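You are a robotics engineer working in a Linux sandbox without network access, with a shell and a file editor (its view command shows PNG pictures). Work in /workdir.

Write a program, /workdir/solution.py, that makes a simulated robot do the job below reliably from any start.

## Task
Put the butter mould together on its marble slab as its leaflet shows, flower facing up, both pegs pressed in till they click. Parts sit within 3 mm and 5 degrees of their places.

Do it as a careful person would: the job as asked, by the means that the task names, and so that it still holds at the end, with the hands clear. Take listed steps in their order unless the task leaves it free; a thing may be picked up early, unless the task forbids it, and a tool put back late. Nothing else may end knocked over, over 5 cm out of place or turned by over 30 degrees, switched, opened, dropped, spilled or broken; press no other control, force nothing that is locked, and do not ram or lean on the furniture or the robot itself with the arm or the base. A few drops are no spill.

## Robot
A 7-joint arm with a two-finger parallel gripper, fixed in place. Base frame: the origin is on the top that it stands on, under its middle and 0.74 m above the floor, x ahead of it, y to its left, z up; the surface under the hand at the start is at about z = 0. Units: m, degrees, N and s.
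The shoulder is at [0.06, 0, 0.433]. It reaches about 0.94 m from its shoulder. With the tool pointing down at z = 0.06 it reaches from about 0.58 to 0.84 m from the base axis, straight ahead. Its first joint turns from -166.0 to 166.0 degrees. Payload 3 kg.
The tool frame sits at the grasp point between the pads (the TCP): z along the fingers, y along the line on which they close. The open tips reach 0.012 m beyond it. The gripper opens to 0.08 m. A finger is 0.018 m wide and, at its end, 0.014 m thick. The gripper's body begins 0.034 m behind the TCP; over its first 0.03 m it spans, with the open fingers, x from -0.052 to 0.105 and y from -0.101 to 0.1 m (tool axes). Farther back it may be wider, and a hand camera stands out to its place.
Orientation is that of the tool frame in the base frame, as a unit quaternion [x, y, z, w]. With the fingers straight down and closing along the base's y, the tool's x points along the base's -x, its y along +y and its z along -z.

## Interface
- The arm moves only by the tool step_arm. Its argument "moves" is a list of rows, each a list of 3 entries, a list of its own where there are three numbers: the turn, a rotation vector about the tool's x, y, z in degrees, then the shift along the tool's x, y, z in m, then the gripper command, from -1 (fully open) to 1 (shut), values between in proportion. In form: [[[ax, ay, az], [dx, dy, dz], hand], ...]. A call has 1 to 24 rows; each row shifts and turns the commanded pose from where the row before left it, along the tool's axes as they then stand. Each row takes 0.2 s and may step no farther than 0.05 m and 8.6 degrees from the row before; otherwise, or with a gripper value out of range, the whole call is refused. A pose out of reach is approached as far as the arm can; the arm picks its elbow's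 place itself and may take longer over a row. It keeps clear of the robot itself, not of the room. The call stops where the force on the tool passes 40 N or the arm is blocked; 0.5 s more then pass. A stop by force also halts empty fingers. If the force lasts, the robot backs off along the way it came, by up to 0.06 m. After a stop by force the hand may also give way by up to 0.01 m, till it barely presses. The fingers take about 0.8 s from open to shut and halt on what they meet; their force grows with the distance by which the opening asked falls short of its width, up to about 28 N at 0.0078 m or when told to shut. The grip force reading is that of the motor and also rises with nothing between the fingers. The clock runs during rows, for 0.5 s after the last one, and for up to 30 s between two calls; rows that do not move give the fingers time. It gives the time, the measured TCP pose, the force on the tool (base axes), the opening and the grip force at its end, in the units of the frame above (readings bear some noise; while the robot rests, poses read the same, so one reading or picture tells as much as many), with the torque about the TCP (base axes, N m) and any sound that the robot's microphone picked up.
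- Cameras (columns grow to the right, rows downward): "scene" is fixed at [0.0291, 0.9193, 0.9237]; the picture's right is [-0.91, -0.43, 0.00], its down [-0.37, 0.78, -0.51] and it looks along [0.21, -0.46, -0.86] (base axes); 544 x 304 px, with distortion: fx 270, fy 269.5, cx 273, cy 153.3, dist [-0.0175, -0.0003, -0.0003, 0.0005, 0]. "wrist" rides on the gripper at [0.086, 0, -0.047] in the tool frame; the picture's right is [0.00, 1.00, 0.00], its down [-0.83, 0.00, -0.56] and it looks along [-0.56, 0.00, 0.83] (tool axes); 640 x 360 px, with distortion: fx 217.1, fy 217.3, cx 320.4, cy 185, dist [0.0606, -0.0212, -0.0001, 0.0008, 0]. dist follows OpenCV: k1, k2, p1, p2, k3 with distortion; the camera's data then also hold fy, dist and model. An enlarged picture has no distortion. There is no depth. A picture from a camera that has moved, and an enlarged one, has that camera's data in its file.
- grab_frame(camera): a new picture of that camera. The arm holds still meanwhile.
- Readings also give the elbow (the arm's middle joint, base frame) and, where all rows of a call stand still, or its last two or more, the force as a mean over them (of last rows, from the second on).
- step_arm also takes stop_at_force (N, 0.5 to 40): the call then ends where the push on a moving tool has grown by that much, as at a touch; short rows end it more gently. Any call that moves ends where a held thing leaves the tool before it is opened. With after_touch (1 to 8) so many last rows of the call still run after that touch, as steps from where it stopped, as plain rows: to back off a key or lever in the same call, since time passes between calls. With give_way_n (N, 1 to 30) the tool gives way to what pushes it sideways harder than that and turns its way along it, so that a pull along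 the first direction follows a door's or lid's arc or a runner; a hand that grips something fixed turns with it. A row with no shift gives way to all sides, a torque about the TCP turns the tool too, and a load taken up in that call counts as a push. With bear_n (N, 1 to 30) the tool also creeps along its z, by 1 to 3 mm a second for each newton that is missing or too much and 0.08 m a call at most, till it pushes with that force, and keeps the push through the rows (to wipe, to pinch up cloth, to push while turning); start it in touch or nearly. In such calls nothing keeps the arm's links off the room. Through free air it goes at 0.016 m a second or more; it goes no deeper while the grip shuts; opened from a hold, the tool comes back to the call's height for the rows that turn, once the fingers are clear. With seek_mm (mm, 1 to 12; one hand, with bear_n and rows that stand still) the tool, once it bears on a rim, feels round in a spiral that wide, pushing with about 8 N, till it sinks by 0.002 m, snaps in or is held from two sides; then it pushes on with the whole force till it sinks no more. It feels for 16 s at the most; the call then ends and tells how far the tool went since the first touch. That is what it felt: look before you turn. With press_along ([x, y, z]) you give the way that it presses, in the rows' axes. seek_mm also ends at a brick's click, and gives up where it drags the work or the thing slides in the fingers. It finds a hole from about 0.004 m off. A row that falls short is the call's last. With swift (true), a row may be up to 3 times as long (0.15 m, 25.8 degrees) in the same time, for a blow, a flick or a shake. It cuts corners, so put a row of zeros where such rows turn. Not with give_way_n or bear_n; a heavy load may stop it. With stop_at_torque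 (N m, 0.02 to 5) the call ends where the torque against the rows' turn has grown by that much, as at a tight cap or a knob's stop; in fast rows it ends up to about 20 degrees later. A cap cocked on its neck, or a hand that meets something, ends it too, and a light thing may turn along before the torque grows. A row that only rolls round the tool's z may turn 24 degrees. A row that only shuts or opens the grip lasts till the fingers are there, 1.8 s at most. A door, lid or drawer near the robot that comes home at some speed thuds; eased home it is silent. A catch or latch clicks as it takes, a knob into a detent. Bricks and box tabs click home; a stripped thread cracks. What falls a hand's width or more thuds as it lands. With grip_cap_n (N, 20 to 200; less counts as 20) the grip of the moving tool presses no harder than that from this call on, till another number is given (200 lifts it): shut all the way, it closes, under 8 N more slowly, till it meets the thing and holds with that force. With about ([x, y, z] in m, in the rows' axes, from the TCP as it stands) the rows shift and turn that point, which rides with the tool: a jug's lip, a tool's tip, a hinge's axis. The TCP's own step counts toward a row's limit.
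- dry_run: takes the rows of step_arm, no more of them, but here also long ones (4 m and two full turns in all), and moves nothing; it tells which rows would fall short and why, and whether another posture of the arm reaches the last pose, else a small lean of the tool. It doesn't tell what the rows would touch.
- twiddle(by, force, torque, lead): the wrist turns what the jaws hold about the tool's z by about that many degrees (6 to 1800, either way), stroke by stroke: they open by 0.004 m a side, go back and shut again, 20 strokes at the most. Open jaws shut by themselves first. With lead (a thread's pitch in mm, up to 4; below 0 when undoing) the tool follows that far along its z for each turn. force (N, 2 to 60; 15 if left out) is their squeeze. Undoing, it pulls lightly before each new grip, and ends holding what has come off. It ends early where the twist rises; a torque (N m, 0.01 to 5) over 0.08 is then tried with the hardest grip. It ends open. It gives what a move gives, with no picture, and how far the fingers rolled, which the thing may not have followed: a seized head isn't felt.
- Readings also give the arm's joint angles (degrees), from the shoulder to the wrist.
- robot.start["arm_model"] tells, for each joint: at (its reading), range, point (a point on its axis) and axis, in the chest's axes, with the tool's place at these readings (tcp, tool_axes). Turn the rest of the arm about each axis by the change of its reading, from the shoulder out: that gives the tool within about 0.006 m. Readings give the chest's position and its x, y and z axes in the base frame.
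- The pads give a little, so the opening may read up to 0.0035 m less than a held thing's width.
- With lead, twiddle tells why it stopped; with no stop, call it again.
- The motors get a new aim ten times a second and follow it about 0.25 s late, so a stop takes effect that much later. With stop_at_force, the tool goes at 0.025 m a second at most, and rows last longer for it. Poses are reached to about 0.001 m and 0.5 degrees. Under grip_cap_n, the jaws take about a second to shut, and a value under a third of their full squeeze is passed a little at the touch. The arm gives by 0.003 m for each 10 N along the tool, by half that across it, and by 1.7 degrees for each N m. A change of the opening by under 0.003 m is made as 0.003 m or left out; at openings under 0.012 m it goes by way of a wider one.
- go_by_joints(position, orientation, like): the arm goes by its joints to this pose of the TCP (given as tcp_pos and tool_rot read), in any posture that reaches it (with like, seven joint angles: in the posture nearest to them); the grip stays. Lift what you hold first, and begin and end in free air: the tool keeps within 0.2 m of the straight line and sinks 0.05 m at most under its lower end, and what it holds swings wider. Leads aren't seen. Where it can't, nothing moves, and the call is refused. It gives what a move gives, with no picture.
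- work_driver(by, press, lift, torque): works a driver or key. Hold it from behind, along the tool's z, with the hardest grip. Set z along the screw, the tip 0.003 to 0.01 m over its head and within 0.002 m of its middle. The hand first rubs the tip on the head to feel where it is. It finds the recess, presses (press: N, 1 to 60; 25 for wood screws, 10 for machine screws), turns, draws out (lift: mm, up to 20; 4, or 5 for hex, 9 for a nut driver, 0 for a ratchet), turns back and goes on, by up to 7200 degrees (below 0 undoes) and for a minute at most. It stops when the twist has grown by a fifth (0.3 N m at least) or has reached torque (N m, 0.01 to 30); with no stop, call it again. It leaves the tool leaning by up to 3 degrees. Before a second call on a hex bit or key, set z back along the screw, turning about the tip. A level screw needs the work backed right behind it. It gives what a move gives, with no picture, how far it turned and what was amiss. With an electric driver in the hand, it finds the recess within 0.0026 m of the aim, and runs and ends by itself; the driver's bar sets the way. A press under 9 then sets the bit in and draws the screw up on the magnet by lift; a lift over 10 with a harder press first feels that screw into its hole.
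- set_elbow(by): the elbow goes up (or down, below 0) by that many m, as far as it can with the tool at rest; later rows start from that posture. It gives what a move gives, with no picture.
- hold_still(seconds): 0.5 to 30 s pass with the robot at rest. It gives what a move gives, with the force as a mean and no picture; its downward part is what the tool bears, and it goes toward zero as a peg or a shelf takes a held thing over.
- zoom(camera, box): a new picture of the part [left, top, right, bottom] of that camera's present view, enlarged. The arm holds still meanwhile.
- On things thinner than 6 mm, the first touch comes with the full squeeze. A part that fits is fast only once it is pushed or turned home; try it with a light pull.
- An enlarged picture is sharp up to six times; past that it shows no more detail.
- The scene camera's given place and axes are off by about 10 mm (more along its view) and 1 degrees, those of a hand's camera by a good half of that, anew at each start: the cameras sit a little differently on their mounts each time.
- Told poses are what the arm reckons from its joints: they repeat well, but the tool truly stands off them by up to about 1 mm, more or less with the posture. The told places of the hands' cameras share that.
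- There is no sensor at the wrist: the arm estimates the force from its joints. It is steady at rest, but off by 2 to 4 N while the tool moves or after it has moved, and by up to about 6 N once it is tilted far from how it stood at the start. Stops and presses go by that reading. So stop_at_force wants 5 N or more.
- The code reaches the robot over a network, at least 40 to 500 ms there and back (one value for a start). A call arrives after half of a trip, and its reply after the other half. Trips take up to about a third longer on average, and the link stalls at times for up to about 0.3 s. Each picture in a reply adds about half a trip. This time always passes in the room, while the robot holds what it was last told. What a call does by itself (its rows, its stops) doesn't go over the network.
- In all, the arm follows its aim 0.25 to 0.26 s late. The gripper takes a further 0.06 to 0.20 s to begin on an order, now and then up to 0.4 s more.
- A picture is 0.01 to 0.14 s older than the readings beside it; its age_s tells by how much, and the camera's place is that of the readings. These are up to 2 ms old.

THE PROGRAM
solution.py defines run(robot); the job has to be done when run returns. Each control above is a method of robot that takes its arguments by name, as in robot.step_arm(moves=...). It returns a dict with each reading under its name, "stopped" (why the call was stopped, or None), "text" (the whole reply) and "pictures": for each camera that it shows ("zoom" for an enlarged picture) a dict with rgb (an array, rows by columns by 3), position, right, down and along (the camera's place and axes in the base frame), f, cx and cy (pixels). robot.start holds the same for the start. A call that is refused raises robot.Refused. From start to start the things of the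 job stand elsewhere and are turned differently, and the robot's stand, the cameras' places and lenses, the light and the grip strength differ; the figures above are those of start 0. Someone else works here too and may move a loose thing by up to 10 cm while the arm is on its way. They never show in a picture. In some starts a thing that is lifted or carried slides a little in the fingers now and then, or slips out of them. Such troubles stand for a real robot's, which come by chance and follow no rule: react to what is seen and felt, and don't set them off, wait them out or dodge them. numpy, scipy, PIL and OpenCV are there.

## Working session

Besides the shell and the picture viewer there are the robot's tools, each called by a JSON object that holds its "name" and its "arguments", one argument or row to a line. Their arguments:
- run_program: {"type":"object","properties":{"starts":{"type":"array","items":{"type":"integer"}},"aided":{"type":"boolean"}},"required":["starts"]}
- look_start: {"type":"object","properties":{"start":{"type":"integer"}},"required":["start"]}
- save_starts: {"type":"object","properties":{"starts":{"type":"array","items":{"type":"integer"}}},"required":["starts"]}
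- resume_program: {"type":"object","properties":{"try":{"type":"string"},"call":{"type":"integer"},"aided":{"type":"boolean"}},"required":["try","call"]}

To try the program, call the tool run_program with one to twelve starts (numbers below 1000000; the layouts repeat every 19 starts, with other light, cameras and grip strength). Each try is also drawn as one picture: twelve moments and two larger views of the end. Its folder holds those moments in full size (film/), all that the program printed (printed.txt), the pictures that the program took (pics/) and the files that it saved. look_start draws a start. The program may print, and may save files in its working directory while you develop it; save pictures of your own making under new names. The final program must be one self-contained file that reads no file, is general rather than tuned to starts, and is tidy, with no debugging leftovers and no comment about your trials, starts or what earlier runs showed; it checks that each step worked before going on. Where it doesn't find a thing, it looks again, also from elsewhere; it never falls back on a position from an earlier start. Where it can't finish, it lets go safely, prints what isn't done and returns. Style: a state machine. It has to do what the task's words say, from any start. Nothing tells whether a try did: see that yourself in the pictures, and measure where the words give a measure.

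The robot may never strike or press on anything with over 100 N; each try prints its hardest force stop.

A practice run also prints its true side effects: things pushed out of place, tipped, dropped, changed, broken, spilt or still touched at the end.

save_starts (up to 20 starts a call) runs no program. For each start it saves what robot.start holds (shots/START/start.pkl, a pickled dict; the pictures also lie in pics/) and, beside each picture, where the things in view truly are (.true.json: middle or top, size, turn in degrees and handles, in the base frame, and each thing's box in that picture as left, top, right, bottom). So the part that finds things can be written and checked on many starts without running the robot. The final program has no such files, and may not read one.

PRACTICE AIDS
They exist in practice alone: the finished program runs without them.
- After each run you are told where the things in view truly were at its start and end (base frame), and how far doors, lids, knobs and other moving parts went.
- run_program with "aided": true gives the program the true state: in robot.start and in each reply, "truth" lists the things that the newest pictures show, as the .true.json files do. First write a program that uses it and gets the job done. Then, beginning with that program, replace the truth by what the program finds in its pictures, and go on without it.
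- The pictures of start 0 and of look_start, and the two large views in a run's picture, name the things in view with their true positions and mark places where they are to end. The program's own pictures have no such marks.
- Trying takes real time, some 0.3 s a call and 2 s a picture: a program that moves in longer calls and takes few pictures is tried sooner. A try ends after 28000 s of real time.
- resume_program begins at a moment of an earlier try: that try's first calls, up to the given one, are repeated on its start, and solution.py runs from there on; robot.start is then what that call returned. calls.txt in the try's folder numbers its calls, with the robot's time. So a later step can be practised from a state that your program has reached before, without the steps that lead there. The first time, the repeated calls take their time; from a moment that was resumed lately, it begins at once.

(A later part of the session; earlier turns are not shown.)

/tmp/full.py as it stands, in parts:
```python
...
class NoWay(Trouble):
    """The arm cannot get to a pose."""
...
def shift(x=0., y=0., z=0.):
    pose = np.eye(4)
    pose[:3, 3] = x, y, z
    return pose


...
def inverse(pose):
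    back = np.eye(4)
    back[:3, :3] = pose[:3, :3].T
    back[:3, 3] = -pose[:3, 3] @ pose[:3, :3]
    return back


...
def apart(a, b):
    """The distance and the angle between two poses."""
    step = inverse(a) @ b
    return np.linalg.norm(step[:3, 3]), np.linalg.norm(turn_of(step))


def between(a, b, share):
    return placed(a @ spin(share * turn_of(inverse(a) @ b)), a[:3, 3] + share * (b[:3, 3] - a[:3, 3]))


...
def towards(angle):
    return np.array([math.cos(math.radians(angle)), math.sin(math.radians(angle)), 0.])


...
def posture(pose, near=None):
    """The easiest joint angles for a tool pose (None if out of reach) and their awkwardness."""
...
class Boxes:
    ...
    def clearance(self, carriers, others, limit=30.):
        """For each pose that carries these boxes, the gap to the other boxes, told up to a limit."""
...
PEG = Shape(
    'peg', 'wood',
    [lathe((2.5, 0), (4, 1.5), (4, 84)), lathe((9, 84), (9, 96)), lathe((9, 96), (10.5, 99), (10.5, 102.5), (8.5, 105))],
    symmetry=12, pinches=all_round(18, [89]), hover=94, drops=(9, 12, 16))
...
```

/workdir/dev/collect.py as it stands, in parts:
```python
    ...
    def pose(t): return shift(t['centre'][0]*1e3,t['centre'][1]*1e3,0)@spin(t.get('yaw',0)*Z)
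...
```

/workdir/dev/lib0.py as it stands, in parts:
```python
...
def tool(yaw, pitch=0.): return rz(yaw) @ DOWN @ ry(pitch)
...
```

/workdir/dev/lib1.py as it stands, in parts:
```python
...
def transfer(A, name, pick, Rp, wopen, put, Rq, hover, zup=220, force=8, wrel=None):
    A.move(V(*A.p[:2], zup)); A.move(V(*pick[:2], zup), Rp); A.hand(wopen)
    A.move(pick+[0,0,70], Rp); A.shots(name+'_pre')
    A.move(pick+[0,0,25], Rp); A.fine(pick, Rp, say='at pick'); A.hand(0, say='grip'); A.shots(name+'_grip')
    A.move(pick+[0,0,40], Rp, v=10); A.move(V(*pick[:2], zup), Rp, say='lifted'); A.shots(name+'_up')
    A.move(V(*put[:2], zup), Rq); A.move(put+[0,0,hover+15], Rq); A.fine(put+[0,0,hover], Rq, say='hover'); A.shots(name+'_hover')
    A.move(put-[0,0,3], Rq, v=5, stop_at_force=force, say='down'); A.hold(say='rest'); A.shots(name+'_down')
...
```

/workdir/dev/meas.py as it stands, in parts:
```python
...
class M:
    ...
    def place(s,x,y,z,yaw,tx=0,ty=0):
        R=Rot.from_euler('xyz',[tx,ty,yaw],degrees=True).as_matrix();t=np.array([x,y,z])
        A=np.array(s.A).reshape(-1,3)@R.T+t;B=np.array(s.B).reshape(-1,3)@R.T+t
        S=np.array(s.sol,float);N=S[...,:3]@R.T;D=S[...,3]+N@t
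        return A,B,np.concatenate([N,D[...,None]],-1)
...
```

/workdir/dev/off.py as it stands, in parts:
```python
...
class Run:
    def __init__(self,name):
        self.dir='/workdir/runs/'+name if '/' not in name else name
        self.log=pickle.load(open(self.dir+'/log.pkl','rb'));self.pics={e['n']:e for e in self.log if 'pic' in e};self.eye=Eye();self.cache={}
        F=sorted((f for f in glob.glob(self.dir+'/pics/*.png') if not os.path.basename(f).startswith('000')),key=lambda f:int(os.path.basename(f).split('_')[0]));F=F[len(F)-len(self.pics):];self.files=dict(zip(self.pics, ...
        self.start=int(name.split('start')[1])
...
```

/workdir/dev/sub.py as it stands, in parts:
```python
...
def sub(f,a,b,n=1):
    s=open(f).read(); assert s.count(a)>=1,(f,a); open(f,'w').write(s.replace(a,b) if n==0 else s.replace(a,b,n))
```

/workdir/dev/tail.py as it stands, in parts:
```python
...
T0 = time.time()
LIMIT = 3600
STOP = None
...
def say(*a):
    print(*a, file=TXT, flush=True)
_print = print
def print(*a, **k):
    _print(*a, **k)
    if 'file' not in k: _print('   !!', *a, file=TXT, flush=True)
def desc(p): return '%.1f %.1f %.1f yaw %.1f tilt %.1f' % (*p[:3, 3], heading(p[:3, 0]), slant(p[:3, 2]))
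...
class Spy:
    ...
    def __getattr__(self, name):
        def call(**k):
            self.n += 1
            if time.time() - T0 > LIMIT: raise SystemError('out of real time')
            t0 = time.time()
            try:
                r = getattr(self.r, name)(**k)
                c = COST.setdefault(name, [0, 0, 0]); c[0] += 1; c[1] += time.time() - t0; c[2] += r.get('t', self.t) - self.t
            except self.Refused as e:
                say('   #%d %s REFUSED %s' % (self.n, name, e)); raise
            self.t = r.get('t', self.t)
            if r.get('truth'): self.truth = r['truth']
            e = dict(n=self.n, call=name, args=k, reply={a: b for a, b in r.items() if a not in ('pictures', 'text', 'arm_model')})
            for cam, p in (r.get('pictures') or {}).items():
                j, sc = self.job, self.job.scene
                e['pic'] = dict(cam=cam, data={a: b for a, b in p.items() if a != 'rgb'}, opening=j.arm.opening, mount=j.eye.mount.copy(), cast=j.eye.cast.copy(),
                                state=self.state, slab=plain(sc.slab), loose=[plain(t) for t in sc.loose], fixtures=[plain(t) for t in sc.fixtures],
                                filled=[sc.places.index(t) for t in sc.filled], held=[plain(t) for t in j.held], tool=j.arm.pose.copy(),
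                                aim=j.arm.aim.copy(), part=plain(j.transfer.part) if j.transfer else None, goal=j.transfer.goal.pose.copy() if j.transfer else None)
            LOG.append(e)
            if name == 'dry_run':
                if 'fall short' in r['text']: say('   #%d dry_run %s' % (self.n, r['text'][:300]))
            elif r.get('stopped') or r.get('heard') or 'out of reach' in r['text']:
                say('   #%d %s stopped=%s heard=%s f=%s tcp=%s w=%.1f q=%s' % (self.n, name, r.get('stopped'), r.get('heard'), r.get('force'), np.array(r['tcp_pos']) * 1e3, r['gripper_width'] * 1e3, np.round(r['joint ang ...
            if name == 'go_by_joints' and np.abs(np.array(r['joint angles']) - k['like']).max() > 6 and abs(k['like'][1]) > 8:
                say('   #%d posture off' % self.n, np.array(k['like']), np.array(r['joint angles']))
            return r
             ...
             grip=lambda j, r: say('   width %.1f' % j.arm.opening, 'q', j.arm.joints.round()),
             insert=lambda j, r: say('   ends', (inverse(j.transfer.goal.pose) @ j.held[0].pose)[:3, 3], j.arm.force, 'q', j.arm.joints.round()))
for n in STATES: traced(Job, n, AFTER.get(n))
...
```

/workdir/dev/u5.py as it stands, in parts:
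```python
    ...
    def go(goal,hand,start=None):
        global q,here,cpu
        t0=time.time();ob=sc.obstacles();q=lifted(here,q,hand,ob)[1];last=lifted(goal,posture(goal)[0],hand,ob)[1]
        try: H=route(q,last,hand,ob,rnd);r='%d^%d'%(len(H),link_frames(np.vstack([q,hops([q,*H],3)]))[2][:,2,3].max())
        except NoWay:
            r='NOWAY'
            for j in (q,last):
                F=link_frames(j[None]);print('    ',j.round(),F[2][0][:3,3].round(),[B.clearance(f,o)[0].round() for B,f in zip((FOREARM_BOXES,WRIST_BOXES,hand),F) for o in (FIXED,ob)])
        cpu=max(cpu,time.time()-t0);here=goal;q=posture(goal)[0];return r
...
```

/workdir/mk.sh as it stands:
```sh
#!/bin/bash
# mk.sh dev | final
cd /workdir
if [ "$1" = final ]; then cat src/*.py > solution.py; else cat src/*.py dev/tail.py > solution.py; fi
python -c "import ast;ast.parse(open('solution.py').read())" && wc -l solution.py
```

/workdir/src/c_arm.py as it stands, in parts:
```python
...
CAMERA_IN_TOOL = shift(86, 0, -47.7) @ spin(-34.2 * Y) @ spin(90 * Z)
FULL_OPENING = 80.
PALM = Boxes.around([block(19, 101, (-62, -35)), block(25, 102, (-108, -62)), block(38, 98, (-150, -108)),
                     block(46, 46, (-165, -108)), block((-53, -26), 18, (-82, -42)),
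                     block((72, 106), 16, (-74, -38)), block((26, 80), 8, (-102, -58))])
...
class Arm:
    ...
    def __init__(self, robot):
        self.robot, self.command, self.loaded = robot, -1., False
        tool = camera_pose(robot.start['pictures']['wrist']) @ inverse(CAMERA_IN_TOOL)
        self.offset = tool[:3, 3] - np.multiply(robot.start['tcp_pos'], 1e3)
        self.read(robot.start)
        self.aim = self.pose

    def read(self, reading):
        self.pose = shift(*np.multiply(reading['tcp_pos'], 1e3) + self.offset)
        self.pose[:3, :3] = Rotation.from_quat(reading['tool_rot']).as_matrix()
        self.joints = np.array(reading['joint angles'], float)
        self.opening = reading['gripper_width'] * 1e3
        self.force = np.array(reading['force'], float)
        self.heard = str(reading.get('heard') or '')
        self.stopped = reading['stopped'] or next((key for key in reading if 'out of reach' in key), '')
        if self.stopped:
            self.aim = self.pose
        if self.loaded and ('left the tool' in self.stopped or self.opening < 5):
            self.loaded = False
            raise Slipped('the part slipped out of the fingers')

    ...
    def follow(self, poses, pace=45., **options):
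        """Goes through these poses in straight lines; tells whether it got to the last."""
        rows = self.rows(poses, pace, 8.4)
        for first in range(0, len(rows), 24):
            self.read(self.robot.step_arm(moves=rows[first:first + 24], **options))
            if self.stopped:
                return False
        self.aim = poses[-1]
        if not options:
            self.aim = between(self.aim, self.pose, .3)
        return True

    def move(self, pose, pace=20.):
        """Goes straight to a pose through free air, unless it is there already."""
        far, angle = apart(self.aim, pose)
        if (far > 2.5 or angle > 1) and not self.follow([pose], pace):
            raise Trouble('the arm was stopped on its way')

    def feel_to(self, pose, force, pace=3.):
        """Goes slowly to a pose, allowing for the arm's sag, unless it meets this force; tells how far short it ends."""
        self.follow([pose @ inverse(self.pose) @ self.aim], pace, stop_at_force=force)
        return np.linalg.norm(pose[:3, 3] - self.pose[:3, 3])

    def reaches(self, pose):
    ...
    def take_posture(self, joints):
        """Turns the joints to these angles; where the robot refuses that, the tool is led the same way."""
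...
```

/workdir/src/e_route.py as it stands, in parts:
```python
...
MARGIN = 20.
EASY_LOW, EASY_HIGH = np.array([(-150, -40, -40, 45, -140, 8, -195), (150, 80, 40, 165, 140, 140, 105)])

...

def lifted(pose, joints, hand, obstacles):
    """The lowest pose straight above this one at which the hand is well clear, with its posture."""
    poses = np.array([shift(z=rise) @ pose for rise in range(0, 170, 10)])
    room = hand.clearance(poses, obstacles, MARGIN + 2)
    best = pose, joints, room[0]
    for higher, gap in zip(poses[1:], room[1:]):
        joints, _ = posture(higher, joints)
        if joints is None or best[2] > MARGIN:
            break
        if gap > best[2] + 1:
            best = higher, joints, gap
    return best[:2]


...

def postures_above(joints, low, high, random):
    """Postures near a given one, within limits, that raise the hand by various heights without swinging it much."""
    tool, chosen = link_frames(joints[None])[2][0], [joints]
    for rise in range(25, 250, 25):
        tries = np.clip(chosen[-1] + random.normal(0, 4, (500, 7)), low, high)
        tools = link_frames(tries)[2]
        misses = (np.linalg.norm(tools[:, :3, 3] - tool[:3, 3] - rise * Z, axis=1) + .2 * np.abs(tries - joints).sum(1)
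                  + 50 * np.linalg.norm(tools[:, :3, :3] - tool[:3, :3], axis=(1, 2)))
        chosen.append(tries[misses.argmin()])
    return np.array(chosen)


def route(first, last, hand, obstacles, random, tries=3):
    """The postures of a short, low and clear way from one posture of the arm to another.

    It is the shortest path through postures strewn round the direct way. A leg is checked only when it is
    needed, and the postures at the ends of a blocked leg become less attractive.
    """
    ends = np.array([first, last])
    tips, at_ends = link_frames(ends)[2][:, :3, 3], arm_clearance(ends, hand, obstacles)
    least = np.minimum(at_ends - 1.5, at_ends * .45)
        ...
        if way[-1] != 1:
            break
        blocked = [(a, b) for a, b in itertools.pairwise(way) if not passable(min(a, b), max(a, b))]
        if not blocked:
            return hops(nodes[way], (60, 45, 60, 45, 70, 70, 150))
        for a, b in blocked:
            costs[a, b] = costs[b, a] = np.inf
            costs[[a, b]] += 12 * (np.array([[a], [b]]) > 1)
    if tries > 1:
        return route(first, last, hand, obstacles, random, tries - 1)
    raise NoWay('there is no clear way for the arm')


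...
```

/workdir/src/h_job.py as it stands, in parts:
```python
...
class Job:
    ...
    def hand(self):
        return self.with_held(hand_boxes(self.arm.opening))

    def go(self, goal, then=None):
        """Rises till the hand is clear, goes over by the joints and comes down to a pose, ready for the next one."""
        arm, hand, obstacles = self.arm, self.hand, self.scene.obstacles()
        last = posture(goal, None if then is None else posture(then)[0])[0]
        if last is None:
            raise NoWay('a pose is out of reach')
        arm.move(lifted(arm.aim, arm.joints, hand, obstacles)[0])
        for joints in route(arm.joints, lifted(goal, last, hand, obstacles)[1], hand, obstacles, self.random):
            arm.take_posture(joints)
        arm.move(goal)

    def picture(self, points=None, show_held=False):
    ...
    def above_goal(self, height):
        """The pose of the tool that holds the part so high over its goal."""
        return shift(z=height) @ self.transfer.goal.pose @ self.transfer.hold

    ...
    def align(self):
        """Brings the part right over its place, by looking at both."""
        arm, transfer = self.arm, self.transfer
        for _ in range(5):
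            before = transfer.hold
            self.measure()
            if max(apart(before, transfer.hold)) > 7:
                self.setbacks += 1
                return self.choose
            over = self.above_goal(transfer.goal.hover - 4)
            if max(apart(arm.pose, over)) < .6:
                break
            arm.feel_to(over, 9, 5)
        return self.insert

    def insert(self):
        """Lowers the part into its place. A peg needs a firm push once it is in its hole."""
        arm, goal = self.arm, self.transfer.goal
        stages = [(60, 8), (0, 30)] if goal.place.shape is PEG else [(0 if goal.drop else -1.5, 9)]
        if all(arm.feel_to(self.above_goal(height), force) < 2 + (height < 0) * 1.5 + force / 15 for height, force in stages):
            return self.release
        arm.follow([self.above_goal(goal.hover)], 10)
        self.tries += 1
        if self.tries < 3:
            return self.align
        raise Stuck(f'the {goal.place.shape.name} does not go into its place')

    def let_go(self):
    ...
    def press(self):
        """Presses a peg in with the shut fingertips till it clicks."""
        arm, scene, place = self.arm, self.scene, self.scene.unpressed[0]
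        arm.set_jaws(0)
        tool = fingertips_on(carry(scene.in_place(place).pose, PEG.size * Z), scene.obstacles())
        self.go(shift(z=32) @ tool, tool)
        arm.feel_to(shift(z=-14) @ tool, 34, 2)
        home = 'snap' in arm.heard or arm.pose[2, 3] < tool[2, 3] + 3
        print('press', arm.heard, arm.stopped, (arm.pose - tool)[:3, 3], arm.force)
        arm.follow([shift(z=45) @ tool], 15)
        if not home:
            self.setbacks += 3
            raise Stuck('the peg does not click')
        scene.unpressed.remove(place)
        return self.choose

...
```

```bash
cd /workdir && python - <<'E'
import sys; sys.path.insert(0,'/workdir/dev')
from sub import sub
sub('src/c_arm.py','''        self.aim = poses[-1]
        if not options:
            self.aim = between(self.aim, self.pose, .3)
        return True
''','''        self.aim = poses[-1]
        return True
''')
sub('src/c_arm.py','''        """Goes slowly to a pose, allowing for the arm's sag, unless it meets this force; tells how far short it ends."""
        self.follow([pose @ inverse(self.pose) @ self.aim], pace, stop_at_force=force)
        return np.linalg.norm(pose[:3, 3] - self.pose[:3, 3])
''','''        """Goes slowly to a pose unless it meets this force; tells how far short it ends."""
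        start, goal = self.aim, between(pose, pose @ inverse(self.pose) @ self.aim, LASTING_LAG)
        if not self.follow([goal], pace, stop_at_force=force) and "row's line" in self.stopped:
            way = (goal - start)[:3, 3]
            self.aim = between(start, goal, np.clip((self.pose - start)[:3, 3] @ way / (way @ way + 1e-6), 0, 1))
        return np.linalg.norm(pose[:3, 3] - self.pose[:3, 3])
''')
sub('src/c_arm.py','FULL_OPENING = 80.\n','FULL_OPENING = 80.\nLASTING_LAG = .35  # the share of the gap between told and true pose that outlasts a move\n')
sub('src/c_arm.py','''        self.heard = str(reading.get('heard') or '')
''','''        self.clicks += 'snap' in str(reading.get('heard'))
''')
sub('src/c_arm.py',"self.robot, self.command, self.loaded = robot, -1., False","self.robot, self.command, self.loaded, self.clicks = robot, -1., False, 0")
sub('src/c_arm.py',"        self.force = np.array(reading['force'], float)\n","")
sub('src/e_route.py',"np.array([(-150, -40, -40, 45, -140, 8, -195), (150, 80, 40, 165, 140, 140, 105)])","np.array([(-150, -40, -40, 45, -140, 0, -195), (150, 80, 40, 167, 140, 140, 105)])")
sub('src/e_route.py','''def lifted(pose, joints, hand, obstacles):
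    """The lowest pose straight above this one at which the hand is well clear, with its posture."""
    poses = np.array([shift(z=rise) @ pose for rise in range(0, 170, 10)])
    room = hand.clearance(poses, obstacles, MARGIN + 2)
    best = pose, joints, room[0]
    for higher, gap in zip(poses[1:], room[1:]):
        joints, _ = posture(higher, joints)
        if joints is None or best[2] > MARGIN:
            break
''','''def lifted(pose, joints, hand, obstacles, room):
    """The lowest pose straight above this one at which the hand has so much room, with its posture."""
    poses = np.array([shift(z=rise) @ pose for rise in range(0, 170, 10)])
    gaps = hand.clearance(poses, obstacles, room + 2)
    best = pose, joints, gaps[0]
    for higher, gap in zip(poses[1:], gaps[1:]):
        joints, _ = posture(higher, joints)
        if joints is None or best[2] > room:
            break
''')
sub('src/e_route.py',"    if tries > 1:\n        return route(first, last, hand, obstacles, random, tries - 1)\n","")
sub('src/e_route.py',"random, tries=3):","random):")
sub('src/h_job.py','''        arm.move(lifted(arm.aim, arm.joints, hand, obstacles)[0])
        for joints in route(arm.joints, lifted(goal, last, hand, obstacles)[1], hand, obstacles, self.random):
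            arm.take_posture(joints)
        arm.move(goal)
''','''        for room in (MARGIN, MARGIN, 2 * MARGIN, 3 * MARGIN):
            arm.move(lifted(arm.aim, arm.joints, hand, obstacles, room)[0])
            with suppress(NoWay):
                for joints in route(arm.joints, lifted(goal, last, hand, obstacles, room)[1], hand, obstacles, self.random):
                    arm.take_posture(joints)
                return arm.move(goal)
        raise NoWay('there is no clear way for the arm')
''')
sub('src/h_job.py','''            if max(apart(arm.pose, over)) < .6:
                break
''','''            if np.linalg.norm((over - arm.pose)[:3, 3] * (1, 1, .3)) < 1.2 and apart(arm.pose, over)[1] < .8:
                break
''')
sub('src/h_job.py','''        """Lowers the part into its place. A peg needs a firm push once it is in its hole."""
        arm, goal = self.arm, self.transfer.goal
        stages = [(60, 8), (0, 30)] if goal.place.shape is PEG else [(0 if goal.drop else -1.5, 9)]
        if all(arm.feel_to(self.above_goal(height), force) < 2 + (height < 0) * 1.5 + force / 15 for height, force in stages):
            return self.release
        arm.follow([self.above_goal(goal.hover)], 10)
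''','''        """Lowers the part into its place. A peg needs a firm push once it is in its hole."""
        arm, goal = self.arm, self.transfer.goal
        if goal.place.shape is PEG:
            entered = arm.feel_to(self.above_goal(goal.hover - 25), 8) < 4 and arm.feel_to(self.above_goal(-2), 30) < 20
        else:
            beyond = 0 if goal.drop else 1.5
            entered = arm.feel_to(self.above_goal(-beyond), 9) < beyond + 2.5
        if entered:
            return self.release
        arm.follow([self.above_goal(goal.hover)], 10)
''')
sub('src/h_job.py','''        arm.feel_to(shift(z=-14) @ tool, 34, 2)
        home = 'snap' in arm.heard or arm.pose[2, 3] < tool[2, 3] + 3
        print('press', arm.heard, arm.stopped, (arm.pose - tool)[:3, 3], arm.force)
        arm.follow([shift(z=45) @ tool], 15)
''','''        clicks = arm.clicks
        for aside in (0 * X, *(1.5 * towards(angle) for angle in (0, 180, 90, 270))):
            arm.feel_to(shift(*aside - 15 * Z) @ tool, 36, 2)
            home = arm.clicks > clicks or arm.pose[2, 3] < tool[2, 3] + 2.5
            print('press', arm.clicks - clicks, (arm.pose - tool)[:3, 3])
            arm.follow([shift(z=45 if home else 32) @ tool], 15)
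            if home:
                break
''')
sub('dev/tail.py',"say('   #%d %s REFUSED %s' % (self.n, name, e)); raise","say('   #%d %s REFUSED %s' % (self.n, name, e), self.job.arm.joints.round(), np.round(k.get('like', []))); raise")
sub('dev/tail.py',"j.arm.force, ","")
sub('dev/tail.py',"LIMIT = 3600","LIMIT = 6600")
sub('dev/tail.py',"""    _print(*a, **k)
    if 'file'""","""    if 'file' in k or a[0] not in ('check', 'press'): _print(*a, **k)
    if 'file'""")
sub('dev/u5.py','lifted(here,q,hand,ob)','lifted(here,q,hand,ob,20)')
sub('dev/u5.py','[0],hand,ob)[1]\n','[0],hand,ob,20)[1]\n')
E
./mk.sh final; python dev/lint.py; ./mk.sh dev
cat > dev/keep.sh <<'E'
#!/bin/bash
# keep.sh 024 : copy pictures of a batch out of runs/
cd /workdir; mkdir -p data
for d in runs/$1_*; do n=$(basename $d); mkdir -p data/$n; [ -d $d/pics ] && cp $d/pics/*.png data/$n/; done; du -sh data
E
chmod +x dev/keep.sh; sed -i "s#glob.glob(self.dir+'/pics/\*.png')#glob.glob(self.dir.replace('/runs/','/data/')+'/*.png')#" dev/off.py; grep -c "/data/" dev/off.py; df -h /workdir | tail -1
```

```text
1779 solution.py
undefined []
unused []
odd attrs ['equations', 'neighbors', 'simplices']
long lines [902, 966, 1078, 1177, 1598, 1752]
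1905 solution.py
1
/dev/vda        252G  1.7G   80G   3% /
```

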